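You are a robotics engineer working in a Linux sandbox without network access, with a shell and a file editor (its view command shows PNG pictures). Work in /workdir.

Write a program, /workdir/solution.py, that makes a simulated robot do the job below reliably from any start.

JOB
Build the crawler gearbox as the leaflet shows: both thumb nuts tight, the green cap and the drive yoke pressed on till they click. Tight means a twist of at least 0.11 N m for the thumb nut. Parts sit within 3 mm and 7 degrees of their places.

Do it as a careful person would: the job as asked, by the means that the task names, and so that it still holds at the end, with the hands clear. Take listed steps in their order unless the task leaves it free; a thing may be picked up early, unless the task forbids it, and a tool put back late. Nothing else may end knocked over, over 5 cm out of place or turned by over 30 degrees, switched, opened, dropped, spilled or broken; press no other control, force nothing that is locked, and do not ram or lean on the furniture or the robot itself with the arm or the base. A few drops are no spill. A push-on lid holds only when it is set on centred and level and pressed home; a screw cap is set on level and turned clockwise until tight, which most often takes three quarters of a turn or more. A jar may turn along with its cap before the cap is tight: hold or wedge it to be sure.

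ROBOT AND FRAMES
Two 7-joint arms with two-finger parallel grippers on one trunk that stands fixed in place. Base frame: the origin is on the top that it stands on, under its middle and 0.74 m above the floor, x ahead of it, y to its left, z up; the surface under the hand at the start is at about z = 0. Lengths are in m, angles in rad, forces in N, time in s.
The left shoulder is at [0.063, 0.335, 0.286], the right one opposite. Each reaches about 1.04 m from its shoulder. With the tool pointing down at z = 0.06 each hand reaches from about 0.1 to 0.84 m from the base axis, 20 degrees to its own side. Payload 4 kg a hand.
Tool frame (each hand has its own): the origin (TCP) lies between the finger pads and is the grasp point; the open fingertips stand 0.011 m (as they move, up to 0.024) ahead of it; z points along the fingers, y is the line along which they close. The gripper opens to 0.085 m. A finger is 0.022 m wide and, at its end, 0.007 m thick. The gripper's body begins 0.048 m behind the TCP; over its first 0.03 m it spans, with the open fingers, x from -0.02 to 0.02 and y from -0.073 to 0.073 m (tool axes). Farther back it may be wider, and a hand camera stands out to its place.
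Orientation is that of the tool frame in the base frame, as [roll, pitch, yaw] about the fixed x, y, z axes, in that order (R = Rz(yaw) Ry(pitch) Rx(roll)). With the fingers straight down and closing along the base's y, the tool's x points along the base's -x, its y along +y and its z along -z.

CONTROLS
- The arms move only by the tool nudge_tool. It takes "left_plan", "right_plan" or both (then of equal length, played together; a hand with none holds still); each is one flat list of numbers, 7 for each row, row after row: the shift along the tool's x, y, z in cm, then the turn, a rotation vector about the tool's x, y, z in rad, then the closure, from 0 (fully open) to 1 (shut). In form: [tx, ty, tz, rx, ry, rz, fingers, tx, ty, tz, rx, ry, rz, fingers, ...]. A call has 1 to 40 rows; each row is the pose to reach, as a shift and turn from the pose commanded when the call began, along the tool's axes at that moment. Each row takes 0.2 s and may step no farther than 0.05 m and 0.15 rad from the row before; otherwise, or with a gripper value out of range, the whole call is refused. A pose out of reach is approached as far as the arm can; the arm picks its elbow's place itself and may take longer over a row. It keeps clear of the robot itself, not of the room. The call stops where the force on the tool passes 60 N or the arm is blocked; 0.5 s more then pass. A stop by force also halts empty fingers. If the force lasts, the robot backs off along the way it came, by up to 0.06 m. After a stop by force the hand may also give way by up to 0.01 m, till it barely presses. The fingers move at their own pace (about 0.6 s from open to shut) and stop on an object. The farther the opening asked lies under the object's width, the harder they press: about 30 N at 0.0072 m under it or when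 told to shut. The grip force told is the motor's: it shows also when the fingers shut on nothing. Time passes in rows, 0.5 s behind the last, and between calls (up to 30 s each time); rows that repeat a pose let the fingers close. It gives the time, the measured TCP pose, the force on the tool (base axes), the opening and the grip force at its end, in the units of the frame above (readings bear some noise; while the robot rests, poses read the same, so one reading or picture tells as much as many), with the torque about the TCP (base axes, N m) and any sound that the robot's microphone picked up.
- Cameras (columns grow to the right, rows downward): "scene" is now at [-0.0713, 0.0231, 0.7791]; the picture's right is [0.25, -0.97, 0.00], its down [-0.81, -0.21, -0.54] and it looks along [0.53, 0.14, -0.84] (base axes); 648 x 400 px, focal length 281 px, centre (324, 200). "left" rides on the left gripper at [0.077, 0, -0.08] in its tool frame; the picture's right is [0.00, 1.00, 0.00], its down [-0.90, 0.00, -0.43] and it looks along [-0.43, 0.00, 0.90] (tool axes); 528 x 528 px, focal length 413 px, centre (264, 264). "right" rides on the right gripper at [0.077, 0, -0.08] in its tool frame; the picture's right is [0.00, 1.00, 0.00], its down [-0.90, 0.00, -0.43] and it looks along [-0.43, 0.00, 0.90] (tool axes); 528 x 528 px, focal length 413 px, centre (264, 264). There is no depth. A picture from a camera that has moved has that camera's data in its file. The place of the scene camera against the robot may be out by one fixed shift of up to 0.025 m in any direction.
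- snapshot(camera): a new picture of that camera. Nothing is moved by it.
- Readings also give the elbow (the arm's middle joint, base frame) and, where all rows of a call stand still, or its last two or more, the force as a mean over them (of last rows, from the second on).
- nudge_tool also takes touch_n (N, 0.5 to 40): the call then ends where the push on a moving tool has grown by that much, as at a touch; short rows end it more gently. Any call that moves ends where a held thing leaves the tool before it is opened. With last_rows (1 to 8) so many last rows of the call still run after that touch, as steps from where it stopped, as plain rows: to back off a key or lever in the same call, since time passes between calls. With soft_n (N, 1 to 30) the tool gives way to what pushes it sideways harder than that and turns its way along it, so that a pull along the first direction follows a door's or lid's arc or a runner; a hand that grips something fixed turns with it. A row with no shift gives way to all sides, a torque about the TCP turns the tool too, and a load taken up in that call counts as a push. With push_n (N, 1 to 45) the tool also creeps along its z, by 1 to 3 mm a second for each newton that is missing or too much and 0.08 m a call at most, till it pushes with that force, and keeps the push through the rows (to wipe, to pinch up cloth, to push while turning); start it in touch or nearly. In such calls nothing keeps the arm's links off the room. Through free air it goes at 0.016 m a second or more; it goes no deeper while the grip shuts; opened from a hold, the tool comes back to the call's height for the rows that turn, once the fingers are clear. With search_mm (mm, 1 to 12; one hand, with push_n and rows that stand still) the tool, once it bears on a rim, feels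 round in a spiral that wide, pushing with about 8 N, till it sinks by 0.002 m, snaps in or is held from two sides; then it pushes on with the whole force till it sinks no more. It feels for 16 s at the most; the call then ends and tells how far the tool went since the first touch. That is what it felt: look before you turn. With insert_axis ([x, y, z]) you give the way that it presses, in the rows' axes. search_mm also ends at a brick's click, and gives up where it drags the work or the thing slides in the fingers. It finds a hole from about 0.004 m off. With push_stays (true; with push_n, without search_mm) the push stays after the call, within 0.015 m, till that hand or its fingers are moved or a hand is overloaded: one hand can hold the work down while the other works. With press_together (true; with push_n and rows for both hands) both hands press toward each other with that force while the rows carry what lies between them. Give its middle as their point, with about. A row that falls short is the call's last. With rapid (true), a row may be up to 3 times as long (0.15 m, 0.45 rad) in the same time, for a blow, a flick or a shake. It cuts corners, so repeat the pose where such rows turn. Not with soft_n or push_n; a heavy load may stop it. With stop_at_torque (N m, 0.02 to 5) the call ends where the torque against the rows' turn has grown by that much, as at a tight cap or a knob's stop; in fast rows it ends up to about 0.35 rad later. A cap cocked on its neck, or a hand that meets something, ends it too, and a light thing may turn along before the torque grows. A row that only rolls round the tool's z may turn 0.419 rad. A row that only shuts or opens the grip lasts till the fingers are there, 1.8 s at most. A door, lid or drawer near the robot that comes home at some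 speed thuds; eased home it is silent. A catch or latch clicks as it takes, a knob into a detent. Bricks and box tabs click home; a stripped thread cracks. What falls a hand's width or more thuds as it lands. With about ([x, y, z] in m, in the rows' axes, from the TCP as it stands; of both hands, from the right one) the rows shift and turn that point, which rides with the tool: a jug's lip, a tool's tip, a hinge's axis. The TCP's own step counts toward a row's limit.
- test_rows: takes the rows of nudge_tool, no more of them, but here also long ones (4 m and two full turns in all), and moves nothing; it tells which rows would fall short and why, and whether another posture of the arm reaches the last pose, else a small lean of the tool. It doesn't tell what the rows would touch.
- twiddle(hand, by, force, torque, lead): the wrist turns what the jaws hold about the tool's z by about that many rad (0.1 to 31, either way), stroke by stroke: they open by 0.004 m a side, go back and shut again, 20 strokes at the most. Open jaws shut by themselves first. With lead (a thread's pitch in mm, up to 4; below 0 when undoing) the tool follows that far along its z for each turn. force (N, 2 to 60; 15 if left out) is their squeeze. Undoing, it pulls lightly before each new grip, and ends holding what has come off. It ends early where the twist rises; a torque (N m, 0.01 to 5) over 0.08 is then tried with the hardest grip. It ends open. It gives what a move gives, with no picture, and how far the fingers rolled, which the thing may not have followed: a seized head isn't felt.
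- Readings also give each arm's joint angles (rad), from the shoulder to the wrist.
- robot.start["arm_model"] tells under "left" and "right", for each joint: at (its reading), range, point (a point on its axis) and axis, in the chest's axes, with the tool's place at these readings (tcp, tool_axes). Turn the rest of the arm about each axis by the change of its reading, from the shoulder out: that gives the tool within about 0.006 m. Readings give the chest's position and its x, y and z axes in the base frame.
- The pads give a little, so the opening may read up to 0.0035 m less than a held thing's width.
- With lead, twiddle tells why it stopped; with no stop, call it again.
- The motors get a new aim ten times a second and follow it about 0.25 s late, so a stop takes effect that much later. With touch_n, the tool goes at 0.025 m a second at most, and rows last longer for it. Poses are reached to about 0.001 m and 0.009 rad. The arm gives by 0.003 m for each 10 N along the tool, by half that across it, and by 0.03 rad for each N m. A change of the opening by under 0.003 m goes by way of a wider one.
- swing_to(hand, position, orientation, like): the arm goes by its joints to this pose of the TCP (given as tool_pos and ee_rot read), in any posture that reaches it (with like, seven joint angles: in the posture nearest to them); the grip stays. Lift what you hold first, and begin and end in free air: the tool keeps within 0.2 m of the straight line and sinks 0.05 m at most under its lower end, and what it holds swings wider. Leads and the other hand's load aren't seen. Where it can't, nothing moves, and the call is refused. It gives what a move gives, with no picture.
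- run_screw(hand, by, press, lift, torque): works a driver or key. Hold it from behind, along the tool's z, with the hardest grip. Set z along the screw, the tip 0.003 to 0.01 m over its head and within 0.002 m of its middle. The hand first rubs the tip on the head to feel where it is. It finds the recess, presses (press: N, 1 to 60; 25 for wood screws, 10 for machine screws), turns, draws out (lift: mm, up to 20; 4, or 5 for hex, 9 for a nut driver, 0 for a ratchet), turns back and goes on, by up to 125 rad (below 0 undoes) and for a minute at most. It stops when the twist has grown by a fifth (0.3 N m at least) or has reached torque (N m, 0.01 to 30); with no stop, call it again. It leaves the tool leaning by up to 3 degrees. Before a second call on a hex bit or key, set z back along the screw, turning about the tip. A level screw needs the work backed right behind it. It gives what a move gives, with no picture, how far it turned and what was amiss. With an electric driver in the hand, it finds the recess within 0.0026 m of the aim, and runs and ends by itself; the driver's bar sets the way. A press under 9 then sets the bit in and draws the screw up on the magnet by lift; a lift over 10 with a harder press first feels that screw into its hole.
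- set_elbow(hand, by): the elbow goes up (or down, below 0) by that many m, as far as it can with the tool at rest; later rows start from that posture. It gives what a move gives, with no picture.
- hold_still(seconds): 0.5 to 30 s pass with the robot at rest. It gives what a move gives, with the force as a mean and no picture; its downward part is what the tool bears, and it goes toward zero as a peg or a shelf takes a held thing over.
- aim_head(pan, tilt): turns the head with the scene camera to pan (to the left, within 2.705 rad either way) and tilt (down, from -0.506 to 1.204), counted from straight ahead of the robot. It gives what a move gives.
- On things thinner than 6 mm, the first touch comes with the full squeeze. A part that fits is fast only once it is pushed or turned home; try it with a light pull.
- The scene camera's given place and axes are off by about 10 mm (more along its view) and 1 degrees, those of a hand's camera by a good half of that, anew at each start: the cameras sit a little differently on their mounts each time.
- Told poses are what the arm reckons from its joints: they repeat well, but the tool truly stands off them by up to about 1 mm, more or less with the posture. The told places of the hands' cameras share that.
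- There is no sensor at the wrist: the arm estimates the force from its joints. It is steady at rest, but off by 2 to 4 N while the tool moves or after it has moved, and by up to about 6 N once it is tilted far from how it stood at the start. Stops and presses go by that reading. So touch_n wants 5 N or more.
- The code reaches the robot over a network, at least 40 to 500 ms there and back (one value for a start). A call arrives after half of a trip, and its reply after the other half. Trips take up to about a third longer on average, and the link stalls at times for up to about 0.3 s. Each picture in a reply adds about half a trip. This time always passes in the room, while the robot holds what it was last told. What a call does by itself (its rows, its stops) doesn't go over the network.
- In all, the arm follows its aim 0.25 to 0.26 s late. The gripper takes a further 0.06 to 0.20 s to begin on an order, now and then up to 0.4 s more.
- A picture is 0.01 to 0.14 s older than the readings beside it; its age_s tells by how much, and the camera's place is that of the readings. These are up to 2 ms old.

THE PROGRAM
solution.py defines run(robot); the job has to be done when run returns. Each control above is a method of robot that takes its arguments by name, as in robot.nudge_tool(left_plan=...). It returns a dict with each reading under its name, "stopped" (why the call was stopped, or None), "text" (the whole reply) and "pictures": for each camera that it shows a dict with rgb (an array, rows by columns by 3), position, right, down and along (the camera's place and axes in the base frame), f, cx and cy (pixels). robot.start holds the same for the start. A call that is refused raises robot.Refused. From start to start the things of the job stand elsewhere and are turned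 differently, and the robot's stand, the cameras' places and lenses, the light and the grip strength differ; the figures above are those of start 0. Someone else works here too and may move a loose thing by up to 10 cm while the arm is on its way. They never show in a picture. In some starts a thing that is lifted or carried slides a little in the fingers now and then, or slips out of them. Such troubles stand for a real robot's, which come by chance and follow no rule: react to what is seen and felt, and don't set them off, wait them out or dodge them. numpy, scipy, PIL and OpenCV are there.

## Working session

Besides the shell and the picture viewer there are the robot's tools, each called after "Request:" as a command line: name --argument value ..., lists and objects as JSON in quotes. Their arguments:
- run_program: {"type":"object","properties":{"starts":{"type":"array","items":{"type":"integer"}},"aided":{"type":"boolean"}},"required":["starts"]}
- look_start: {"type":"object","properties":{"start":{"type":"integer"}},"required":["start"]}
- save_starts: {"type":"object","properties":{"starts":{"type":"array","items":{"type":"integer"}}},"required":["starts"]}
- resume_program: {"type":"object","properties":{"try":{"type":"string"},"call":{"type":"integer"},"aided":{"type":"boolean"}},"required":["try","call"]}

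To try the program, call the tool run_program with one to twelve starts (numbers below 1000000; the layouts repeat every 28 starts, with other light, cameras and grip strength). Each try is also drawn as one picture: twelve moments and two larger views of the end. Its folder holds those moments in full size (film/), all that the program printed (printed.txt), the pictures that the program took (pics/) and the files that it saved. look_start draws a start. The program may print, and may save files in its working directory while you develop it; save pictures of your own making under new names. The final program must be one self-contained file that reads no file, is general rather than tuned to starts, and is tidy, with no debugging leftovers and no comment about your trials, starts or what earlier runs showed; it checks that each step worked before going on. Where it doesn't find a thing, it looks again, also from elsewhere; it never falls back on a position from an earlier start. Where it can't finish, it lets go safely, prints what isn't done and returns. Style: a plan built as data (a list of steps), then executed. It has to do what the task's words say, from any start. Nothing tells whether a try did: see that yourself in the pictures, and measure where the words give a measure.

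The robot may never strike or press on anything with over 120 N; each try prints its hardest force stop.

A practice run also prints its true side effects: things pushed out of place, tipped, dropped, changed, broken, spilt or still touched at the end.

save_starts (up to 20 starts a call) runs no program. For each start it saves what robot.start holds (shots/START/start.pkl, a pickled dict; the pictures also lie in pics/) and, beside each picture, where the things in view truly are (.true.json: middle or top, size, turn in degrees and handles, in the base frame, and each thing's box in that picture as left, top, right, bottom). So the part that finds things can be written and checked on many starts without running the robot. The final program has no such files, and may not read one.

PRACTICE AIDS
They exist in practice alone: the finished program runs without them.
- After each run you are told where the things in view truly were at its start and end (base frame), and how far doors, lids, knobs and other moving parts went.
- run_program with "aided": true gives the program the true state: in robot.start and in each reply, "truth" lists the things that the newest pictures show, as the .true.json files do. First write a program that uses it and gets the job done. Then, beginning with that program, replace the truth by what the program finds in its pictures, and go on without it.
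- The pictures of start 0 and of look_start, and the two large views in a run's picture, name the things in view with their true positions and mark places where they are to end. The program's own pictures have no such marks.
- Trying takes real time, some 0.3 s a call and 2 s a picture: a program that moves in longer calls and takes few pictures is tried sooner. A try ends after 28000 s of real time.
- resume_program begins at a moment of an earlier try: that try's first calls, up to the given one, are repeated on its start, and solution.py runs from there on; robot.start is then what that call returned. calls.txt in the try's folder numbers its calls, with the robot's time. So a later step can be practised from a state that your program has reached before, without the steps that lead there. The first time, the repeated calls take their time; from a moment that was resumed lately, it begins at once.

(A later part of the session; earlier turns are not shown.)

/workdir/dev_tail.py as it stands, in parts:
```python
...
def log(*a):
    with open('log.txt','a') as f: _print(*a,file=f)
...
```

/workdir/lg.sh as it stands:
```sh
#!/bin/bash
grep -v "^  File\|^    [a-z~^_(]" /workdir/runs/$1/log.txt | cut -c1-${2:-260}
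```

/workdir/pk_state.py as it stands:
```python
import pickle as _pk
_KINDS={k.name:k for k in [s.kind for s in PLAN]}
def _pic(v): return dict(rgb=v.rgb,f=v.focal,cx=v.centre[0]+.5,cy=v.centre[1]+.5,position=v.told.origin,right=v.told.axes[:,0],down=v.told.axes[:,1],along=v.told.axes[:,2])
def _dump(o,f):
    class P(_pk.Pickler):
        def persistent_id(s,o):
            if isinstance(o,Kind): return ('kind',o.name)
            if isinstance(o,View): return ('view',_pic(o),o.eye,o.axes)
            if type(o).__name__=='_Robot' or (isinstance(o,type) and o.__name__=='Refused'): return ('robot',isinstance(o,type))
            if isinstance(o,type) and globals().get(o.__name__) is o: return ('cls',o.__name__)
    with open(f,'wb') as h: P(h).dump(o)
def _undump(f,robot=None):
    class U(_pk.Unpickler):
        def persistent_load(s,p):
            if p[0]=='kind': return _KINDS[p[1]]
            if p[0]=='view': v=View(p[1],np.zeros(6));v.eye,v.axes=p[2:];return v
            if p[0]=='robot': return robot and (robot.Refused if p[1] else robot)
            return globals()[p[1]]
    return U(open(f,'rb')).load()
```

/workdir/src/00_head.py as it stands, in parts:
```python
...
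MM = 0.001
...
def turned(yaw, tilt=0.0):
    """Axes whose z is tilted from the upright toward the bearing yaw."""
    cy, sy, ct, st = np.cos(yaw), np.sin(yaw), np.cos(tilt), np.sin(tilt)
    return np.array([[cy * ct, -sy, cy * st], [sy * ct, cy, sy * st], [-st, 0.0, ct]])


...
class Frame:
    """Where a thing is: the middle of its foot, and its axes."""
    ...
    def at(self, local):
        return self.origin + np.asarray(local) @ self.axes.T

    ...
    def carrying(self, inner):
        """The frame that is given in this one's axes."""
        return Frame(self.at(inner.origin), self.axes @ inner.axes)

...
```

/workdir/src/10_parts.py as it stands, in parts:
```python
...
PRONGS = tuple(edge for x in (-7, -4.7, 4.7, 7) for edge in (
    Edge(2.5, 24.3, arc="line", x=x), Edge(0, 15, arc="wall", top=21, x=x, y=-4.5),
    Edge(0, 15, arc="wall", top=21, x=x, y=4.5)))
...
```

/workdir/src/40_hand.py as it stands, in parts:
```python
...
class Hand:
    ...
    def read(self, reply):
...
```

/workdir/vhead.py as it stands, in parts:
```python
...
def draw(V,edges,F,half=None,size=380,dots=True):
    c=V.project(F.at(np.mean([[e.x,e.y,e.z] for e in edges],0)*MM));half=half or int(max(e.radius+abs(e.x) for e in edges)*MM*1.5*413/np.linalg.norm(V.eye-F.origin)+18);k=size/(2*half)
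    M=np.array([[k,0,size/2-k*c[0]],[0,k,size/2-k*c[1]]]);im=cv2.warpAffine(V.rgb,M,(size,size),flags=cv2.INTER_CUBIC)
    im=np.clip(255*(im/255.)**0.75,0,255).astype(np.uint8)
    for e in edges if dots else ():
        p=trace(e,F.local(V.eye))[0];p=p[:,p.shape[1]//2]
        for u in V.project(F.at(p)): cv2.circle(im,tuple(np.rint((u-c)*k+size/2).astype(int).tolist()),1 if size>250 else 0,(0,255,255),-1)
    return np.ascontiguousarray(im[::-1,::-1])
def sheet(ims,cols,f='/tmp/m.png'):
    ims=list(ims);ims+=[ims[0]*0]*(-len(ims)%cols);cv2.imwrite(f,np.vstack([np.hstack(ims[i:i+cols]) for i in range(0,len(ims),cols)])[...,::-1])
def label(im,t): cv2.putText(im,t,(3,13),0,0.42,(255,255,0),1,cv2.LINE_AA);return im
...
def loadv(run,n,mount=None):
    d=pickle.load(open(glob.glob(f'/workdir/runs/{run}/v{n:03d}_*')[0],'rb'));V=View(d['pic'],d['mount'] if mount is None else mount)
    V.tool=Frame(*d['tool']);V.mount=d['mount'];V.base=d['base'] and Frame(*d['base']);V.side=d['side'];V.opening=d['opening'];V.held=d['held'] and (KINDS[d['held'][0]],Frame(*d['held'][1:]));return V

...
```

Request:
run_program --starts '[28,30,31,32,33,34,36,37,38,40,41]'

```text
start 28: the program ran to its end; ended at 2273 s after 1353 calls; force stops 0; side effects: none; picture: runs/026_start28/film.png
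truly, at the start (base frame, m): ball bearing middle [0.065, 0.235, 0.004], turned 177.0 degrees; ball bearing middle [0.158, 0.016, 0.004], turned 118.0 degrees; ball bearing middle [0.451, 0.368, 0.004], turned -44.0 degrees; ball bearing middle [0.351, 0.321, 0.004], turned 58.0 degrees; ball bearing middle [0.147, 0.118, 0.004], turned 103.0 degrees; ball bearing middle [0.097, 0.169, 0.004], turned 50.0 degrees; long shaft middle [0.422, 0.029, 0.039], turned -91.0 degrees; short shaft middle [0.422, -0.016, 0.029], turned -91.0 degrees; output shaft middle [0.423, 0.074, 0.034], turned -91.0 degrees; small gear middle [0.151, -0.043, 0.008], turned -12.0 degrees; idler gear middle [0.142, -0.196, 0.008], turned -34.0 degrees; large gear middle [0.243, 0.188, 0.008], turned -24.0 degrees; spur gear middle [0.378, -0.191, 0.006], turned -86.0 degrees; bearing bridge middle [0.356, 0.012, 0.016], turned -90.0 degrees; spacer middle [0.388, -0.286, 0.012], turned 9.0 degrees; spacer middle [0.472, -0.302, 0.012], turned -131.0 degrees
truly, at the end (base frame, m): ball bearing middle [0.276, -0.029, 0.049], turned -45.0 degrees; ball bearing middle [0.277, 0.016, 0.049], turned 42.0 degrees; short shaft middle [0.277, 0.015, 0.031], turned -91.0 degrees; idler gear middle [0.277, 0.015, 0.031], turned -49.0 degrees; large gear middle [0.277, -0.03, 0.031], turned -24.0 degrees; spur gear middle [0.277, 0.045, 0.059], turned -85.0 degrees; bearing bridge middle [0.276, 0.008, 0.045], turned -90.0 degrees; thumb nut middle [0.277, -0.075, 0.054], turned 23.0 degrees; thumb nut middle [0.277, 0.09, 0.054], turned -7.0 degrees; retaining cap middle [0.277, 0.045, 0.073], turned -151.0 degrees; drive yoke middle [0.277, -0.03, 0.066], turned 91.0 degrees

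start 30: the program ran to its end; ended at 2509 s after 1337 calls; force stops 0; side effects: none; picture: runs/026_start30/film.png
truly, at the start (base frame, m): ball bearing middle [0.377, -0.102, 0.004], turned -147.0 degrees; ball bearing middle [0.134, 0.025, 0.004], turned 87.0 degrees; ball bearing middle [0.062, 0.145, 0.004], turned 92.0 degrees; ball bearing middle [0.255, 0.139, 0.004], turned 77.0 degrees; ball bearing middle [0.348, 0.258, 0.004], turned 98.0 degrees; ball bearing middle [0.149, 0.074, 0.004], turned 5.0 degrees; long shaft middle [0.382, 0.035, 0.039], turned -90.0 degrees; short shaft middle [0.382, -0.01, 0.029], turned -90.0 degrees; output shaft middle [0.382, 0.08, 0.034], turned -90.0 degrees; small gear middle [0.153, -0.092, 0.008], turned -172.0 degrees; idler gear middle [0.217, -0.285, 0.008], turned -136.0 degrees; large gear middle [0.048, -0.224, 0.008], turned 10.0 degrees; spur gear middle [0.314, -0.272, 0.006], turned -33.0 degrees; bearing bridge middle [0.311, -0.081, 0.016], turned -89.0 degrees; spacer middle [0.047, -0.071, 0.012], turned 117.0 degrees; spacer middle [0.106, -0.092, 0.012], turned 77.0 degrees
truly, at the end (base frame, m): ball bearing middle [0.227, -0.035, 0.049], turned 92.0 degrees; ball bearing middle [0.226, -0.08, 0.049], turned 99.0 degrees; short shaft middle [0.227, -0.035, 0.031], turned -90.0 degrees; idler gear middle [0.227, -0.035, 0.031], turned -136.0 degrees; large gear middle [0.227, -0.08, 0.031], turned -81.0 degrees; spur gear middle [0.227, -0.005, 0.059], turned -32.0 degrees; bearing bridge middle [0.227, -0.043, 0.045], turned -90.0 degrees; thumb nut middle [0.227, -0.125, 0.054], turned -54.0 degrees; thumb nut middle [0.227, 0.04, 0.054], turned 168.0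 degrees; retaining cap middle [0.227, -0.005, 0.073], turned -164.0 degrees; drive yoke middle [0.227, -0.08, 0.066], turned 88.0 degrees

start 31: the program ran to its end; ended at 4401 s after 2997 calls; force stops 0; side effects: none; picture: runs/026_start31/film.png
truly, at the start (base frame, m): ball bearing middle [0.053, 0.178, 0.004], turned -64.0 degrees; ball bearing middle [0.175, 0.28, 0.004], turned 0.0 degrees; ball bearing middle [-0.004, 0.085, 0.004], turned 22.0 degrees; ball bearing middle [0.382, -0.019, 0.004], turned 75.0 degrees; ball bearing middle [0.201, 0.196, 0.004], turned -139.0 degrees; ball bearing middle [0.131, 0.019, 0.004], turned 5.0 degrees; long shaft middle [0.38, 0.135, 0.039], turned -99.0 degrees; short shaft middle [0.373, 0.091, 0.029], turned -99.0 degrees; output shaft middle [0.386, 0.18, 0.034], turned -99.0 degrees; small gear middle [0.151, -0.053, 0.008], turned 93.0 degrees; idler gear middle [0.383, -0.249, 0.008], turned 26.0 degrees; large gear middle [0.246, -0.184, 0.008], turned 20.0 degrees; spur gear middle [0.058, -0.083, 0.006], turned -8.0 degrees; bearing bridge middle [0.316, -0.05, 0.016], turned -91.0 degrees; spacer middle [0.41, -0.095, 0.012], turned 91.0 degrees; spacer middle [0.412, -0.188, 0.012], turned 165.0 degrees
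truly, at the end (base frame, m): ball bearing middle [0.072, 0.273, 0.004], turned -54.0 degrees; ball bearing middle [0.227, 0.045, 0.049], turned 0.0 degrees; ball bearing middle [0.206, 0.074, 0.027], turned 92.0 degrees; ball bearing middle [0.227, 0.045, 0.02], turned 65.0 degrees; long shaft middle [0.227, 0.045, 0.041], turned -84.0 degrees; short shaft middle [0.227, 0.015, 0.031], turned -98.0 degrees; output shaft middle [0.227, -0.03, 0.036], turned -99.0 degrees; idler gear middle [0.227, 0.015, 0.031], turned 27.0 degrees; large gear middle [0.227, -0.03, 0.031], turned 19.0 degrees; spur gear middle [0.058, -0.083, 0.006], turned -8.0 degrees; bearing bridge middle [0.227, 0.008, 0.045], turned -90.0 degrees; thumb nut middle [0.28, 0.266, 0.009], turned 18.0 degrees; thumb nut middle [0.1, 0.111, 0.009], turned 145.0 degrees; retaining cap middle [0.178, -0.298, 0.008], turned 103.0 degrees; drive yoke middle [0.114, -0.162, 0.012], turned 63.0 degrees; plate rest middle [0.316, -0.052, 0.006], turned -91.0 degrees
t')
                              ^^^^^^^^^^^^^^^^^^^^^^^^^^^^^^^^^^^^
RuntimeError: dev time limit

start 32: the program ran to its end; ended at 2808 s after 1517 calls; force stops 0; side effects: none; picture: runs/026_start32/film.png
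truly, at the start (base frame, m): ball bearing middle [0.073, -0.056, 0.004], turned -107.0 degrees; ball bearing middle [0.226, 0.278, 0.004], turned 74.0 degrees; ball bearing middle [0.142, 0.011, 0.004], turned 167.0 degrees; ball bearing middle [0.31, 0.171, 0.004], turned 180.0 degrees; ball bearing middle [0.337, 0.316, 0.004], turned -136.0 degrees; ball bearing middle [0.197, 0.23, 0.004], turned 106.0 degrees; long shaft middle [0.375, 0.069, 0.039], turned -86.0 degrees; short shaft middle [0.378, 0.024, 0.029], turned -86.0 degrees; output shaft middle [0.372, 0.114, 0.034], turned -86.0 degrees; small gear middle [0.115, -0.038, 0.008], turned -179.0 degrees; idler gear middle [0.341, -0.111, 0.008], turned -40.0 degrees; large gear middle [0.113, 0.116, 0.008], turned 163.0 degrees; spur gear middle [0.084, -0.223, 0.006], turned -156.0 degrees; bearing bridge middle [0.31, 0.053, 0.016], turned -90.0 degrees; spacer middle [0.382, 0.192, 0.012], turned -35.0 degrees; spacer middle [0.28, -0.103, 0.012], turned -79.0 degrees
truly, at the end (base frame, m): ball bearing middle [0.227, 0.065, 0.049], turned 75.0 degrees; ball bearing middle [0.227, 0.019, 0.049], turned -133.0 degrees; short shaft middle [0.227, 0.065, 0.031], turned -85.0 degrees; idler gear middle [0.227, 0.065, 0.031], turned -32.0 degrees; large gear middle [0.227, 0.02, 0.031], turned 163.0 degrees; spur gear middle [0.227, 0.094, 0.059], turned 173.0 degrees; bearing bridge middle [0.226, 0.057, 0.045], turned -90.0 degrees; spacer middle [0.227, -0.025, 0.028], turned -91.0 degrees; thumb nut middle [0.227, -0.025, 0.054], turned 120.0 degrees; thumb nut middle [0.227, 0.14, 0.054], turned 56.0 degrees; retaining cap middle [0.227, 0.094, 0.073], turned -28.0 degrees; drive yoke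 middle [0.227, 0.019, 0.066], turned 90.0 degrees

start 33: the program ran to its end; ended at 2256 s after 1495 calls; force stops 0; side effects: none; picture: runs/026_start33/film.png
truly, at the start (base frame, m): ball bearing middle [0.265, 0.057, 0.004], turned 49.0 degrees; ball bearing middle [0.389, 0.059, 0.004], turned 73.0 degrees; ball bearing middle [0.294, 0.19, 0.004], turned 63.0 degrees; ball bearing middle [0.159, -0.066, 0.004], turned 148.0 degrees; ball bearing middle [0.125, 0.132, 0.004], turned 70.0 degrees; ball bearing middle [0.18, 0.296, 0.004], turned -99.0 degrees; long shaft middle [0.468, 0.005, 0.039], turned -88.0 degrees; short shaft middle [0.469, -0.04, 0.029], turned -88.0 degrees; output shaft middle [0.467, 0.05, 0.034], turned -88.0 degrees; small gear middle [0.348, -0.222, 0.008], turned -136.0 degrees; idler gear middle [0.438, -0.369, 0.008], turned 107.0 degrees; large gear middle [0.176, -0.262, 0.008], turned 164.0 degrees; spur gear middle [0.431, -0.246, 0.006], turned 161.0 degrees; bearing bridge middle [0.398, -0.071, 0.016], turned -96.0 degrees; spacer middle [0.268, -0.366, 0.012], turned -40.0 degrees; thumb nut middle [0.423, 0.159, 0.009], turned -140.0 degrees
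truly, at the end (base frame, m): ball bearing middle [0.277, -0.085, 0.02], turned 47.0 degrees; ball bearing middle [0.277, -0.13, 0.02], turned 74.0 degrees; ball bearing middle [0.294, 0.19, 0.004], turned 63.0 degrees; ball bearing middle [0.277, -0.055, 0.02], turned 148.0 degrees; ball bearing middle [0.125, 0.132, 0.004], turned 70.0 degrees; ball bearing middle [0.18, 0.296, 0.004], turned -99.0 degrees; long shaft middle [0.277, -0.055, 0.041], turned -88.0 degrees; short shaft middle [0.277, -0.085, 0.031], turned -88.0 degrees; output shaft middle [0.277, -0.13, 0.036], turned -88.0 degrees; small gear middle [0.317, -0.429, 0.01], turned 91.0 degrees; idler gear middle [0.438, -0.369, 0.008], turned 107.0 degrees; large gear middle [0.176, -0.262, 0.008], turned 164.0 degrees; spur gear middle [0.431, -0.246, 0.006], turned 161.0 degrees; bearing bridge middle [0.398, -0.071, 0.016], turned -96.0 degrees; spacer middle [0.072, 0.01, 0.012], turned 13.0 degrees; spacer middle [0.268, -0.366, 0.012], turned -40.0 degrees

start 34: the program ran to its end; ended at 1568 s after 928 calls; force stops 0; side effects: none; picture: runs/026_start34/film.png
truly, at the start (base frame, m): ball bearing middle [0.272, 0.139, 0.004], turned -84.0 degrees; ball bearing middle [0.244, 0.361, 0.004], turned 149.0 degrees; ball bearing middle [0.349, 0.221, 0.004], turned -27.0 degrees; ball bearing middle [0.366, 0.14, 0.004], turned -69.0 degrees; ball bearing middle [0.155, 0.006, 0.004], turned -88.0 degrees; ball bearing middle [0.146, 0.105, 0.004], turned -175.0 degrees; long shaft middle [0.4, -0.015, 0.039], turned -96.0 degrees; short shaft middle [0.395, -0.06, 0.029], turned -96.0 degrees; output shaft middle [0.405, 0.029, 0.034], turned -96.0 degrees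; small gear middle [0.44, -0.297, 0.008], turned -63.0 degrees; idler gear middle [0.364, -0.264, 0.008], turned 32.0 degrees; large gear middle [0.406, -0.18, 0.008], turned -157.0 degrees; spur gear middle [0.271, -0.243, 0.006], turned -156.0 degrees; bearing bridge middle [0.329, -0.071, 0.016], turned -86.0 degrees; spacer middle [0.302, 0.207, 0.012], turned -138.0 degrees; spacer middle [0.158, -0.239, 0.012], turned -131.0 degrees
truly, at the end (base frame, m): ball bearing middle [0.272, 0.139, 0.004], turned -84.0 degrees; ball bearing middle [0.244, 0.361, 0.004], turned 149.0 degrees; ball bearing middle [0.366, 0.14, 0.004], turned -69.0 degrees; ball bearing middle [0.123, -0.013, 0.011], turned 176.0 degrees; ball bearing middle [0.146, 0.105, 0.004], turned -175.0 degrees; small gear middle [0.44, -0.297, 0.008], turned -63.0 degrees; idler gear middle [0.364, -0.264, 0.008], turned 32.0 degrees; large gear middle [0.406, -0.18, 0.008], turned -157.0 degrees; spur gear middle [0.271, -0.243, 0.006], turned -156.0 degrees; bearing bridge middle [0.329, -0.071, 0.016], turned -86.0 degrees; spacer middle [0.302, 0.207, 0.012], turned -138.0 degrees; spacer middle [0.158, -0.239, 0.012], turned -131.0 degrees; thumb nut middle [0.208, 0.191, 0.009], turned -32.0 degrees; thumb nut middle [0.099, -0.005, 0.009], turned 133.0 degrees; retaining cap middle [0.138, -0.062, 0.008], turned -112.0 degrees; drive yoke middle [0.286, -0.306, 0.012], turned 77.0 degrees

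start 36: the program ran to its end; ended at 3354 s after 2165 calls; force stops 0; side effects: none; picture: runs/026_start36/film.png
truly, at the start (base frame, m): ball bearing middle [0.173, 0.038, 0.004], turned 21.0 degrees; ball bearing middle [0.272, 0.345, 0.004], turned 13.0 degrees; ball bearing middle [0.356, 0.169, 0.004], turned 30.0 degrees; ball bearing middle [0.426, 0.192, 0.004], turned -52.0 degrees; ball bearing middle [0.317, 0.26, 0.004], turned 26.0 degrees; ball bearing middle [0.428, 0.315, 0.004], turned 130.0 degrees; long shaft middle [0.464, 0.079, 0.039], turned -93.0 degrees; short shaft middle [0.462, 0.034, 0.029], turned -93.0 degrees; output shaft middle [0.466, 0.124, 0.034], turned -93.0 degrees; small gear middle [0.162, -0.013, 0.008], turned -78.0 degrees; idler gear middle [0.37, -0.239, 0.008], turned 64.0 degrees; large gear middle [0.191, -0.34, 0.008], turned 177.0 degrees; spur gear middle [0.499, -0.281, 0.006], turned 57.0 degrees; bearing bridge middle [0.383, 0.012, 0.016], turned -77.0 degrees; spacer middle [0.47, -0.112, 0.012], turned -19.0 degrees; spacer middle [0.427, 0.246, 0.012], turned 65.0 degrees
truly, at the end (base frame, m): ball bearing middle [0.277, 0.015, 0.049], turned 13.0 degrees; ball bearing middle [0.277, -0.03, 0.049], turned 132.0 degrees; output shaft middle [0.277, -0.03, 0.036], turned -93.0 degrees; idler gear middle [0.277, 0.015, 0.031], turned 64.0 degrees; large gear middle [0.277, -0.03, 0.031], turned 177.0 degrees; spur gear middle [0.277, 0.045, 0.059], turned 58.0 degrees; bearing bridge middle [0.277, 0.008, 0.045], turned -90.0 degrees; spacer middle [0.277, -0.075, 0.028], turned 64.0 degrees; thumb nut middle [0.277, -0.075, 0.054], turned 83.0 degrees; thumb nut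 middle [0.277, 0.09, 0.054], turned 36.0 degrees; retaining cap middle [0.449, -0.036, 0.008], turned -113.0 degrees; drive yoke middle [0.202, -0.16, 0.008], turned 112.0 degrees

start 37: the program ran to its end; ended at 2261 s after 1292 calls; force stops 0; side effects: none; picture: runs/026_start37/film.png
truly, at the start (base frame, m): ball bearing middle [0.209, -0.19, 0.004], turned 34.0 degrees; ball bearing middle [0.134, 0.029, 0.004], turned 50.0 degrees; ball bearing middle [0.414, -0.173, 0.004], turned -92.0 degrees; ball bearing middle [0.361, 0.182, 0.004], turned 29.0 degrees; ball bearing middle [0.436, 0.104, 0.004], turned 6.0 degrees; ball bearing middle [0.129, 0.142, 0.004], turned 63.0 degrees; long shaft middle [0.375, 0.035, 0.039], turned -92.0 degrees; short shaft middle [0.373, -0.01, 0.029], turned -92.0 degrees; output shaft middle [0.377, 0.08, 0.034], turned -92.0 degrees; small gear middle [0.147, -0.189, 0.008], turned 158.0 degrees; idler gear middle [0.422, -0.086, 0.008], turned -54.0 degrees; large gear middle [0.282, -0.233, 0.008], turned -143.0 degrees; spur gear middle [0.193, -0.33, 0.006], turned -74.0 degrees; bearing bridge middle [0.307, -0.042, 0.016], turned -92.0 degrees; spacer middle [0.494, -0.242, 0.012], turned 75.0 degrees; spacer middle [0.34, -0.165, 0.012], turned -86.0 degrees
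truly, at the end (base frame, m): ball bearing middle [0.227, -0.08, 0.049], turned 60.0 degrees; ball bearing middle [0.227, -0.034, 0.049], turned -70.0 degrees; short shaft middle [0.227, -0.035, 0.031], turned -101.0 degrees; idler gear middle [0.227, -0.035, 0.031], turned -9.0 degrees; large gear middle [0.227, -0.08, 0.031], turned -166.0 degrees; spur gear middle [0.227, -0.005, 0.059], turned -74.0 degrees; bearing bridge middle [0.227, -0.042, 0.045], turned -90.0 degrees; thumb nut middle [0.227, -0.125, 0.054], turned 82.0 degrees; thumb nut middle [0.227, 0.04, 0.054], turned 83.0 degrees; retaining cap middle [0.227, -0.005, 0.073], turned -30.0 degrees; drive yoke middle [0.227, -0.08, 0.066], turned 127.0 degrees

start 38: the program ran to its end; ended at 1716 s after 979 calls; force stops 0; side effects: none; picture: runs/026_start38/film.png
truly, at the start (base frame, m): ball bearing middle [0.41, -0.171, 0.004], turned -174.0 degrees; ball bearing middle [0.421, 0.147, 0.004], turned -47.0 degrees; ball bearing middle [0.224, 0.002, 0.004], turned -70.0 degrees; ball bearing middle [0.172, 0.033, 0.004], turned 6.0 degrees; ball bearing middle [0.156, -0.122, 0.004], turned -81.0 degrees; ball bearing middle [0.279, 0.071, 0.004], turned 46.0 degrees; long shaft middle [0.446, 0.019, 0.039], turned -104.0 degrees; short shaft middle [0.435, -0.025, 0.029], turned -104.0 degrees; output shaft middle [0.456, 0.063, 0.034], turned -104.0 degrees; small gear middle [0.132, -0.198, 0.008], turned -169.0 degrees; idler gear middle [0.238, -0.374, 0.008], turned -138.0 degrees; large gear middle [0.154, -0.035, 0.008], turned -140.0 degrees; spur gear middle [0.318, -0.302, 0.006], turned 70.0 degrees; bearing bridge middle [0.36, -0.097, 0.016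], turned -90.0 degrees; spacer middle [0.248, -0.244, 0.012], turned -158.0 degrees; spacer middle [0.199, 0.07, 0.012], turned 98.0 degrees
truly, at the end (base frame, m): ball bearing middle [0.277, -0.085, 0.02], turned 138.0 degrees; ball bearing middle [0.421, 0.147, 0.004], turned -47.0 degrees; ball bearing middle [0.349, 0.06, 0.004], turned -73.0 degrees; ball bearing middle [0.277, -0.13, 0.02], turned 8.0 degrees; ball bearing middle [0.277, -0.055, 0.02], turned -79.0 degrees; ball bearing middle [0.279, 0.071, 0.004], turned 46.0 degrees; long shaft middle [0.277, -0.055, 0.041], turned -104.0 degrees; short shaft middle [0.338, -0.075, 0.004], turned 38.0 degrees; output shaft middle [0.456, 0.063, 0.034], turned -104.0 degrees; small gear middle [0.132, -0.198, 0.008], turned -169.0 degrees; idler gear middle [0.238, -0.374, 0.008], turned -138.0 degrees; large gear middle [0.154, -0.035, 0.008], turned -140.0 degrees; spur gear middle [0.318, -0.302, 0.006], turned 70.0 degrees; bearing bridge middle [0.36, -0.097, 0.016], turned -90.0 degrees; spacer middle [0.248, -0.244, 0.012], turned -158.0 degrees; spacer middle [0.199, 0.07, 0.012], turned 98.0 degrees

start 40: the program ran to its end; ended at 2302 s after 1299 calls; force stops 0; side effects: none; picture: runs/026_start40/film.png
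truly, at the start (base frame, m): ball bearing middle [0.161, -0.089, 0.004], turned -2.0 degrees; ball bearing middle [0.216, 0.264, 0.004], turned 140.0 degrees; ball bearing middle [0.194, 0.118, 0.004], turned -51.0 degrees; ball bearing middle [0.295, 0.159, 0.004], turned -109.0 degrees; ball bearing middle [0.115, -0.054, 0.004], turned -133.0 degrees; ball bearing middle [0.435, 0.308, 0.004], turned 144.0 degrees; long shaft middle [0.435, 0.067, 0.039], turned -88.0 degrees; short shaft middle [0.436, 0.022, 0.029], turned -88.0 degrees; output shaft middle [0.433, 0.112, 0.034], turned -88.0 degrees; small gear middle [0.374, 0.177, 0.008], turned -133.0 degrees; idler gear middle [0.151, -0.227, 0.008], turned 138.0 degrees; large gear middle [0.15, 0.05, 0.008], turned 19.0 degrees; spur gear middle [0.173, -0.145, 0.006], turned 6.0 degrees; bearing bridge middle [0.37, -0.015, 0.016], turned -88.0 degrees; spacer middle [0.297, -0.201, 0.012], turned -15.0 degrees; spacer middle [0.431, -0.237, 0.012], turned -48.0 degrees
truly, at the end (base frame, m): ball bearing middle [0.277, 0.015, 0.049], turned 139.0 degrees; ball bearing middle [0.278, -0.03, 0.049], turned 144.0 degrees; short shaft middle [0.277, 0.015, 0.031], turned -91.0 degrees; idler gear middle [0.277, 0.015, 0.031], turned 139.0 degrees; large gear middle [0.278, -0.03, 0.031], turned 16.0 degrees; spur gear middle [0.278, 0.045, 0.059], turned 7.0 degrees; bearing bridge middle [0.278, 0.007, 0.045], turned -90.0 degrees; thumb nut middle [0.277, 0.09, 0.054], turned 152.0 degrees; thumb nut middle [0.277, -0.075, 0.054], turned 36.0 degrees; retaining cap middle [0.278, 0.045, 0.073], turned -24.0 degrees; drive yoke middle [0.278, -0.03, 0.066], turned -92.0 degrees

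start 41: the program ran to its end; ended at 2252 s after 1139 calls; force stops 0; side effects: none; picture: runs/026_start41/film.png
truly, at the start (base frame, m): ball bearing middle [0.268, 0.184, 0.004], turned -161.0 degrees; ball bearing middle [0.334, 0.155, 0.004], turned -26.0 degrees; ball bearing middle [0.147, 0.084, 0.004], turned 14.0 degrees; ball bearing middle [0.192, 0.208, 0.004], turned -155.0 degrees; ball bearing middle [0.27, 0.266, 0.004], turned 152.0 degrees; ball bearing middle [0.043, 0.25, 0.004], turned 37.0 degrees; long shaft middle [0.391, 0.018, 0.039], turned -103.0 degrees; short shaft middle [0.381, -0.026, 0.029], turned -103.0 degrees; output shaft middle [0.401, 0.062, 0.034], turned -103.0 degrees; small gear middle [0.299, -0.248, 0.008], turned 32.0 degrees; idler gear middle [0.275, -0.189, 0.008], turned -174.0 degrees; large gear middle [0.175, -0.237, 0.008], turned 20.0 degrees; spur gear middle [0.428, -0.299, 0.006], turned 81.0 degrees; bearing bridge middle [0.31, -0.047, 0.016], turned -90.0 degrees; spacer middle [0.28, 0.142, 0.012], turned 177.0 degrees; spacer middle [0.334, -0.173, 0.012], turned 161.0 degrees
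truly, at the end (base frame, m): ball bearing middle [0.227, -0.035, 0.049], turned 152.0 degrees; ball bearing middle [0.226, -0.08, 0.049], turned 9.0 degrees; long shaft middle [0.227, -0.005, 0.041], turned -103.0 degrees; short shaft middle [0.227, -0.035, 0.031], turned -103.0 degrees; idler gear middle [0.227, -0.035, 0.031], turned -174.0 degrees; large gear middle [0.226, -0.08, 0.031], turned 19.0 degrees; spur gear middle [0.227, -0.004, 0.059], turned 82.0 degrees; bearing bridge middle [0.226, -0.042, 0.045], turned -90.0 degrees; thumb nut middle [0.227, 0.04, 0.054], turned -57.0 degrees; thumb nut middle [0.227, -0.125, 0.054], turned -97.0 degrees; retaining cap middle [0.227, -0.004, 0.073], turned -6.0 degrees; drive yoke middle [0.227, -0.08, 0.066], turned -177.0 degrees
```

```bash
cd /workdir; W=1150 python3 sm.py 026_start{28,30,31,32,33,34,36,37,38,40,41}
```

```text
== 026_start28 
  0: LOST [156 16 88]; <thud |>; !right hand did not get there: stopped in row 8 (right hand):; chk v31 0.8/0.16/0.00; seek v31; ex v36 [193 24 3] t0.00 y0.00 a0; 
  9: !spacer is not seen clearly; chk v94 -0.4/0.19/0.00; seek v94; Er-139; ex v99[386 -284 12]-; ex v106 [446 -341 12] t0.00 y0.00 a0; 
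  12: A R h-1.05 l0.25 t0.00 s12 #940; put [169 195 27] h-1.05 l0.25; 
  14: El385; El384; El384; El384; S; 
  19: S; END call 1346;
== 026_start30 
  1: DROP bearing [148 73 65]; !right hand did not get there: test; chk v37 -1.0/0.17/0.00; seek v37; ex v42 [149 73 3] t0.00 y0.00 a0; 
  2: !bearing is not seen clearly; chk v52 -0.9/0.14/0.00; seek v52; Er-129; ex v57 [390 -159 3] t0.00 y0.00 a0; 
  8: A L h2.36 l0.25 t0.00 s12 #680; put [168 -212 24] h0.79 l0.25; loc v97 0.40/0.68; 
  9: !spacer is not where it was; chk v104 -0.5/0.18/0.00; 
  10: A L h-1.05 l0.25 t0.00 s12 #806; put [124 -88 27] h-1.05 l0.25; 
  15: El169; 
  18: A L h0.79 l0.45 t0.00 s12 #1188; !drive yoke is not where it was; A R h0.79 l0.65 t0.00 s12 #1206; put [191 -208 27] h0.26 l0.65; 
  19: END call 1331;
== 026_start31 
  3: DROP long shaft [226 45 87]; !right hand did not get there: test; chk v49 -0.4/0.24/0.03; seek v49; ex v54 [147 17 4] t1.57 y1.62 a1; A R h1.62 l0.45 t-1.57 s12 #392; put [179 181 63] h-3.09 l-1.12; Er-194; chk v56 -0.4/0.22/0.03; 
  12: A R h1.57 l0.25 t0.00 s12 #799; put [156 165 27] h-3.14 l0.25; DROP bearing [225 45 92]; !right hand did not get there: test; chk v117 0.3/0.14/0.00; seek v117; ex v122[209 79 12]-; ex v125[225 45 12]-; A R h-3.14 l0.25 t0.00 s12 #1024; !bearing is not seen clearly; chk v137 -0.0/0.17/0.00; seek v137; ex v142[209 80 12]-; ex v145[53 178 12]-; El380; El387; El386; ex v150[76 264 18]-; El391; El404; El405; A R h-0.26 l0.25 t0.00 s12 #1248; put [198 225 27] h-0.26 l0.25; chk v158 -0.1/0.17/0.00; 
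  13: !there is no room to take bearing; chk v174 0.5/0.17/0.00; seek v174; ex v177[71 272 12]-; !there is no room to take bearing; chk v195 -0.3/0.17/0.00; seek v195; ex v198[71 272 12]-; ex v203[77 263 20]-; !there is no room to take bearing; chk v217 -1.8/0.21/0.00; seek v217; ex v220[71 272 12]-; !there is no room to take bearing; chk v238 0.8/0.21/0.00; seek v238; ex v241[71 272 12]-; !there is no r
== 026_start32 
  6: A R h0.26 l0.25 t0.00 s12 #448; put [137 -30 27] h0.26 l0.25; 
  7: DROP idler gear [259 14 94]; !right hand did not get there: test; chk v75 0.7/0.15/0.03; seek v75; Er-126; ex v80 [279 -15 18] t0.29 y0.00 a1; A R h0.00 l0.00 t0.29 s12 #575; put [363 -90 22] h0.00 l0.29; chk v82 0.7/0.17/0.01; 
  9: DROP spacer [238 86 89]; !right hand did not get there: test; chk v99 -1.3/0.14/0.00; seek v99; Er-134; ex v104 [279 28 7] t1.57 y0.42 a1; A R h-2.98 l-0.30 t0.00 s12 aside5 #748; put [364 -76 30] h1.21 l-0.30; chk v106 -0.3/0.13/0.00; seek v106; Er-140; ex v111 [370 -71 7] t1.57 y1.17 a1; A R h1.17 l0.45 t-1.57 s12 #811; put [288 257 25] h0.65 l-1.12; chk v113 0.1/0.13/0.00; !spacer is not where it was; chk v116 -0.5/0.13/0.00; 
  10: S; 
  12: A L h-1.31 l0.25 t0.00 s12 #983; put [154 -89 27] h-1.31 l0.25; S; 
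  14: S; 
  16: El381; El381; El377; El377; 
  17: A L h0.79 l0.25 t0.00 s12 #1285; put [168 -196 24] h0.79 l0.25; DROP spur gear [170 -195 88]; !left hand did not get there: test; chk v176 -0.4/0.16/0.00; seek v176; ex v181 [171 -196 6] t0.00 y0.00 a0; 
  18: S; 
  19: END call 1508;
== 026_start33 
  6: DROP small gear [286 -80 92]; !left hand did not get there: test; chk v67 0.3/0.28/0.00; seek v67; ex v72[286 -79 12]-; ex v79 [317 -427 10] t1.57 y0.04 a1; !there is no room to take small gear; chk v81 -0.5/0.30/0.00; seek v81; ex v86 [317 -428 10] t1.57 y0.03 a1; !there is no room to take small gear; chk v88 -0.8/0.29/0.00; seek v88; ex v93 [317 -428 10] t1.57 y0.10 a1; !there is no room to take small gear; chk v95 -1.1/0.26/0.00; seek v95; ex v100 [317 -428 10] t1.57 y0.05 a1; !there is no room to take small gear; chk v102 -0.8/0.26/0.00; seek v102; ex v107 [318 -428 10] t1.57 y0.02 a1; !there is no room to take small gear; chk v109 -0.5/0.28/0.00; seek v109; ex v114 [317 -428 10] t1.57 y0.02 a1; !there is no room to take small gear; chk v116 -0.1/0.26/0.00; seek v116; ex v121 [317 -428 10] t1.57 y0.05 a1; !there is no room to take small gear; chk v123 -0.7/0.29/0.00; seek v123; ex v128 [317 -428 10] t1.57 y0.03 a1; !there is no room to take small gear; chk v130 -0.1/0.26/0.00; seek v130; ex v135 [317 -428 10] t1.57 y0.03 a1; !there is no room to take small gear; chk v137 -0.5/0.25/0.00; seek v137; ex v142 [318 -428 10] t1.
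== 026_start34 
  0: LOST [207 -2 93]; !right hand did not get there: stopped (right hand): held thi; chk v31 -0.5/0.21/0.00; seek v31; ex v36[227 -6 12]-; ex v43 [119 -13 11] t1.57 y1.52 a1; !there is no room to take bearing; chk v45 -0.7/0.16/0.00; seek v45; ex v50 [120 -13 11] t1.57 y1.52 a1; !there is no room to take bearing; chk v52 -0.3/0.19/0.00; seek v52; ex v57 [120 -13 9] t1.57 y1.47 a1; !there is no room to take bearing; chk v59 -0.8/0.17/0.00; seek v59; ex v64 [120 -13 11] t1.57 y1.54 a1; !there is no room to take bearing; chk v66 1.0/0.19/0.00; seek v66; ex v71 [120 -13 11] t1.57 y1.50 a1; A R h-1.12 l0.25 t0.00 s12 aside5 #564; Er-143; !fingers touched something beside bearing; chk v73 -1.1/0.17/0.00; seek v73; ex v78 [120 -13 11] t1.57 y1.50 a1; A L h-1.12 l0.25 t0.00 s12 aside5 #627; !fingers touched something beside bearing; chk v80 1.0/0.21/0.00; seek v80; ex v85 [120 -13 11] t1.57 y1.54 a1; !there is no room to take bearing; chk v87 0.3/0.18/0.00; seek v87; ex v92 [119 -13 11] t1.57 y1.57 a1; !there is no room to take bearing; chk v94 0.1/0.18/0.00; seek v94; ex v99 [120 -13 11] t1.57 y1.52 a1; !there is no room to take bearing;
== 026_start36 
  -: El126; survey 21 {'drive yoke': [[119, -28], [287, -514]]}; 
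  1: LOST [356 168 19]; <thud>; !right hand did not get there: stopped in row 3 (right hand):; chk v37 -1.0/0.16/0.00; seek v37; ex v42 [328 163 3] t0.00 y0.00 a0; 
  4: S; 
  6: DROP small gear [254 34 93]; !left hand did not get there: test; chk v78 -0.0/0.29/0.00; seek v78; ex v83 [121 37 7] t0.00 y0.00 a0; 
  8: A L h0.52 l0.25 t0.00 s12 #685; put [212 -226 24] h0.52 l0.25; 
  13: A L h-0.26 l0.25 t0.00 s12 #922; put [289 225 27] h-0.26 l0.25; 
  16: A R h0.26 l0.25 t0.00 s12 #1107; put [169 194 27] h0.26 l0.25; 
  18: <thud>; DROP drive yoke [204 -29 92]; !right hand did not get there: test; seek v164; ex v169[199 51 12]-; ex v172[204 -29 12]-; loc v182 0.51/0.44; !fingers touched something beside drive yoke; !fingers touched something beside drive yoke; !drive yoke is not seen clearly; seek v186; ex v191[197 50 12]-; Er-151; ex v194[281 -514 12]-; !drive yoke is not seen clearly; seek v212; ex v217[198 50 12]-; loc v235 0.72/0.34; !fingers touched something beside drive yoke; !drive yoke is not seen clearly; seek v237; ex v242 [204 46 9] t0.60 y-0.15 a1; A R h2
== 026_start37 
  4: DROP short shaft [227 -35 30]; !right hand did not get there: test; 
  8: <thud>; DROP large gear [273 -208 96]; !left hand did not get there: test; chk v78 -0.7/0.20/0.02; seek v78; ex v83 [281 -232 7] t0.00 y0.00 a0; 
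  9: slide v93 -1.00; 
  10: A R h-1.31 l0.25 t0.00 s12 #693; put [364 -207 27] h-1.31 l0.25; 
  14: DROP bearing [361 182 88]; !right hand did not get there: test; chk v126 -0.9/0.25/0.00; seek v126; ex v131 [368 180 3] t0.00 y0.00 a0; 
  15: A R h-0.26 l0.25 t0.00 s12 #1018; put [155 180 27] h-0.26 l0.25; 
  17: A L h0.79 l0.25 t0.00 s12 #1130; put [213 -227 24] h0.79 l0.25; 
  18: S; 
  19: END call 1286;
== 026_start38 
  -: Er164; 
  0: A R h0.00 l0.25 t0.00 s12 aside-5 #212; put [343 60 27] h-0.00 l0.25; 
  1: S; 
  4: DROP short shaft [275 -85 31]; !left hand did not get there: test; chk v58 -0.1/0.31/0.30; seek v58; ex v63 [289 -91 28] t1.57 y2.86 a1; A L h-0.29 l0.45 t-1.57 s12 #470; !fingers did not close on short shaft; chk v65 -1.9/0.37/0.12; seek v65; ex v70 [333 -70 4] t1.57 y-0.90 a1; !there is no room to take short shaft; chk v72 -1.2/0.30/0.09; seek v72; ex v77 [332 -70 4] t1.57 y-0.92 a1; !there is no room to take short shaft; chk v79 -1.1/0.34/0.09; seek v79; ex v84 [332 -70 4] t1.57 y-0.92 a1; !there is no room to take short shaft; chk v86 -0.5/0.36/0.10; seek v86; ex v91 [333 -70 4] t1.57 y2.22 a1; A R h1.96 l0.65 t0.00 s6 aside-5 #664; !fingers touched something beside short shaft; chk v93 0.2/0.37/0.06; seek v93; ex v98 [333 -71 4] t1.57 y-0.95 a1; !there is no room to take short shaft; chk v100 -0.5/0.33/0.10; seek v100; ex v105 [333 -70 4] t1.57 y-0.92 a1; !there is no room to take short shaft; chk v107 -0.2/0.34/0.10; seek v107; ex v112 [332 -69 4] t1.57 y-0.90 a1; !there is no room to take short shaft; chk v114 -0.9/0.35/0.1
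== 026_start40 
  2: S; 
  5: S; 
  7: A L h-0.52 l0.25 t0.00 s12 #505; put [197 -223 26] h-0.52 l0.25; 
  8: DROP large gear [150 50 20]; !left hand did not get there: test; chk v83 0.4/0.16/0.02; seek v83; ex v88 [161 49 7] t0.00 y0.00 a0; 
  9: S; 
  12: DROP bearing [277 44 88]; !left hand did not get there: test; chk v118 -1.1/0.14/0.00; seek v118; ex v123 [268 62 51] t0.24 y-0.01 a1; A R h1.82 l0.25 t-0.22 s12 #911; put [186 53 25] h1.82 l0.03; chk v125 -0.4/0.17/0.00; 
  18: S; 
  19: END call 1292;
== 026_start41 
  8: A L h-0.26 l0.25 t0.00 s12 #538; put [197 -224 24] h-0.26 l0.25; 
  14: A R h-2.36 l0.25 t0.00 s12 aside5 #807; put [166 194 27] h-2.88 l0.25; 
  19: END call 1132;
```

```bash
cd /workdir; for s in 37 41 28 40; do ./lg.sh 026_start$s 230 | sed -n '/^STEP 18/,/^STEP 19/p'; done; cat > t31.py <<'E'
from vhead import *
ims=[]
for run in sys.argv[1:]:
    ns=sorted(int(f.split('/v')[-1][:3]) for f in glob.glob(f'runs/{run}/v*_18.pkl'))
    L=open(f'runs/{run}/log.txt').read().split('STEP 18')[1];m=re.findall(r'located v(\d+) \[(.*?)\] yaw (\S+)',L)[-1]
    n=int(m[0]);F=Frame(np.array(m[1].split(),float)*MM,turned(float(m[2])))
    row=[label(draw(loadv(run,k),PRONGS,F,size=210),run[-2:]+' v%d'%k) for k in (n-1,n)]
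    for k in (n+1,n+2):
        V=loadv(run,k);row.append(draw(V,PRONGS,V.tool.carrying(V.held[1]),size=210))
    for k in ns[-2:]:
        V=loadv(run,k);row.append(draw(V,PRONGS,Frame(V.base.at([OUTPUT,0,.054]),V.base.axes),size=210))
    ims+=row
sheet(ims,6)
E
python3 t31.py 026_start37 026_start41 026_start28 026_start40
```

```text
STEP 18 drive yoke call 1201
 approach drive yoke [ 148.9 -104.3    0. ] left head -1.57 lean 0.00 turn 0.00 slack 12 call 1201
 located v161 [ 150.5 -105.7    0. ] yaw 0.011 shares 0.92 0.72
 watch v162 slide 0.00 w16.8
 watch v163 slide 0.00 w16.8
  #1226 nudge_tool {'touch_n': 6.0} t2156 [227.8 -81.1  90.1] F [-0.2, -1.5, 1.0] M [0.22, -0.08, 0.11] w16.8 stopped in row 7: TOUCH
   foot [37.6  0.4 62.5] left 11.6
 watch v164 slide 0.00 w16.8
  #1229 nudge_tool {'push_n': 10, 'search_mm': 3} t2159 [228.6 -80.8  81.2] F [0.0, -0.1, 0.2] M [0.1, -0.06, -0.01] w16.8 went since the first touch: [0.0003, 0.0006, -0.0085] | heard: snap | stopped in row 3: it sank and bears a
 check v166 dz 0.2 share 0.64 True col 0.76
STEP 19 green cap call 1245
STEP 18 drive yoke call 1024
 approach drive yoke [ 228.6 -294.8    0. ] left head -1.57 lean 0.00 turn 0.00 slack 12 call 1024
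 located v140 [ 228.9 -293.9    0. ] yaw -3.690 shares 0.94 0.78
 watch v141 slide 0.00 w16.8
 watch v142 slide 0.00 w16.8
  #1056 nudge_tool {'touch_n': 6.0} t2109 [227.1 -78.7  80.7] F [0.6, 1.2, 3.9] M [-0.16, -0.08, 0.01] w16.8 heard: snap
   foot [37.7  1.  53.6] left 0.0
 check v144 dz 0.5 share 0.60 True col 0.73
STEP 19 green cap call 1070
STEP 18 drive yoke call 1254
 approach drive yoke [214.8 -23.1   0. ] right head 0.00 lean 0.00 turn 0.00 slack 12 call 1254
 located v165 [211.2 -15.8   0. ] yaw -4.398 shares 0.92 0.70
 watch v166 slide 0.00 w16.8
 watch v167 slide 0.00 w16.8
  #1281 nudge_tool {'touch_n': 6.0} t2162 [276.5 -29.7  80.5] F [0.6, -1.0, -0.7] M [-0.09, 0.13, 0.16] w16.8 heard: snap | stopped in row 10: TOUCH
   foot [37.8  0.7 53.6] left 2.4
 check v169 dz 0.2 share 0.68 True col 0.61
STEP 19 green cap call 1297
STEP 18 drive yoke call 1211
 approach drive yoke [430.6 -58.4   0. ] left head -1.57 lean 0.00 turn 0.00 slack 12 call 1211
 located v163 [431.1 -58.3   0. ] yaw -4.077 shares 0.88 0.78
 watch v164 slide 0.00 w16.8
 watch v165 slide 0.00 w16.8
  #1235 nudge_tool {'touch_n': 6.0} t2206 [278.2 -31.   89.8] F [-0.9, -1.6, 0.1] M [0.26, -0.35, 0.14] w16.8 stopped in row 7: TOUCH
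   foot [37.9  0.2 62.5] left 11.4
 watch v166 slide 0.00 w16.8
  #1238 nudge_tool {'push_n': 10, 'search_mm': 3} t2209 [277.7 -31.   81.2] F [0.7, -1.9, -0.1] M [0.42, -0.1, 0.05] w16.8 went since the first touch: [-0.0002, -0.0005, -0.0008] | heard: snap | stopped in row 3: it sank and bears
 check v168 dz -0.3 share 0.63 True col 0.75
STEP 19 green cap call 1252
```

View /tmp/m.png

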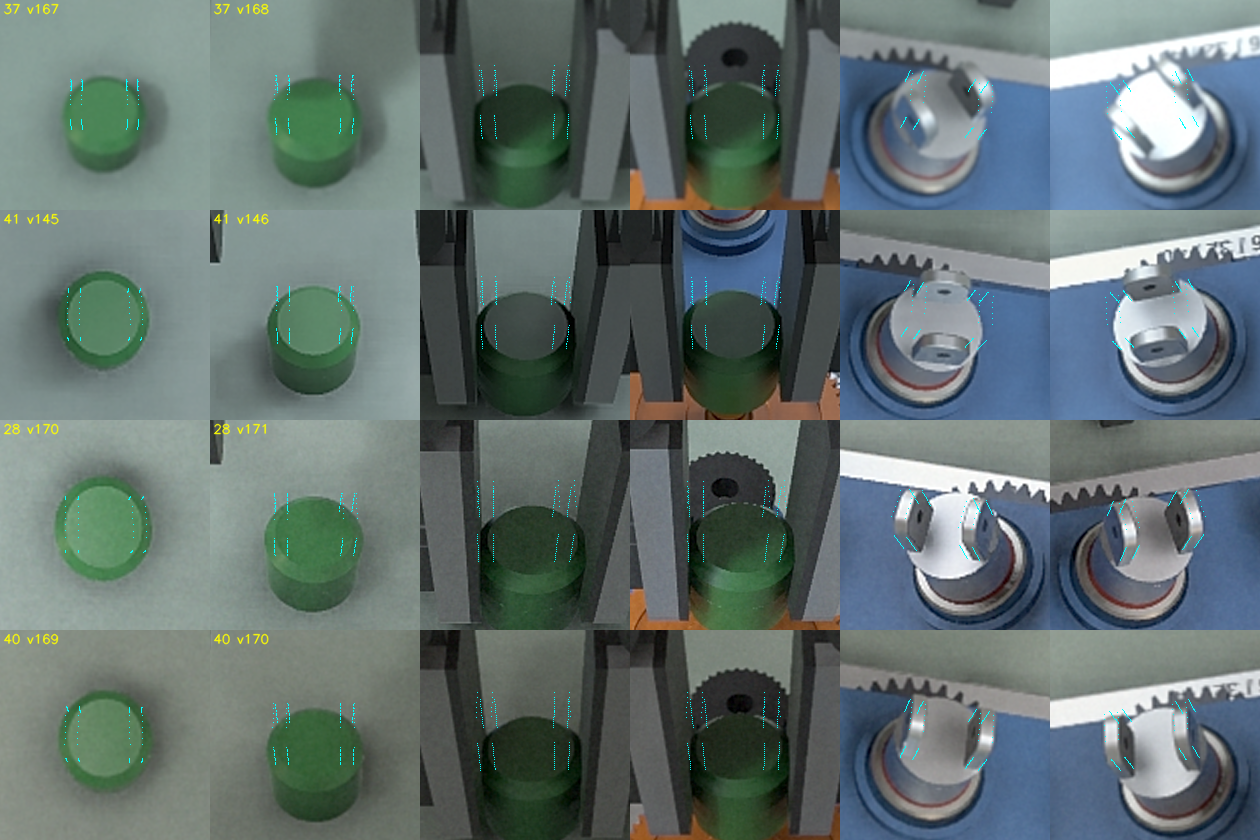

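```bash
cd /workdir; sed -i "s/split('STEP 18')\[1\];/split('STEP 18')[1].split('STEP 19')[0];/" t31.py; python3 t31.py 026_start37 026_start41 026_start28 026_start40; grep -h -o "drive yoke[^;]*" runs/026_start41/printed.txt | head -3
```

```text
(no output)
```

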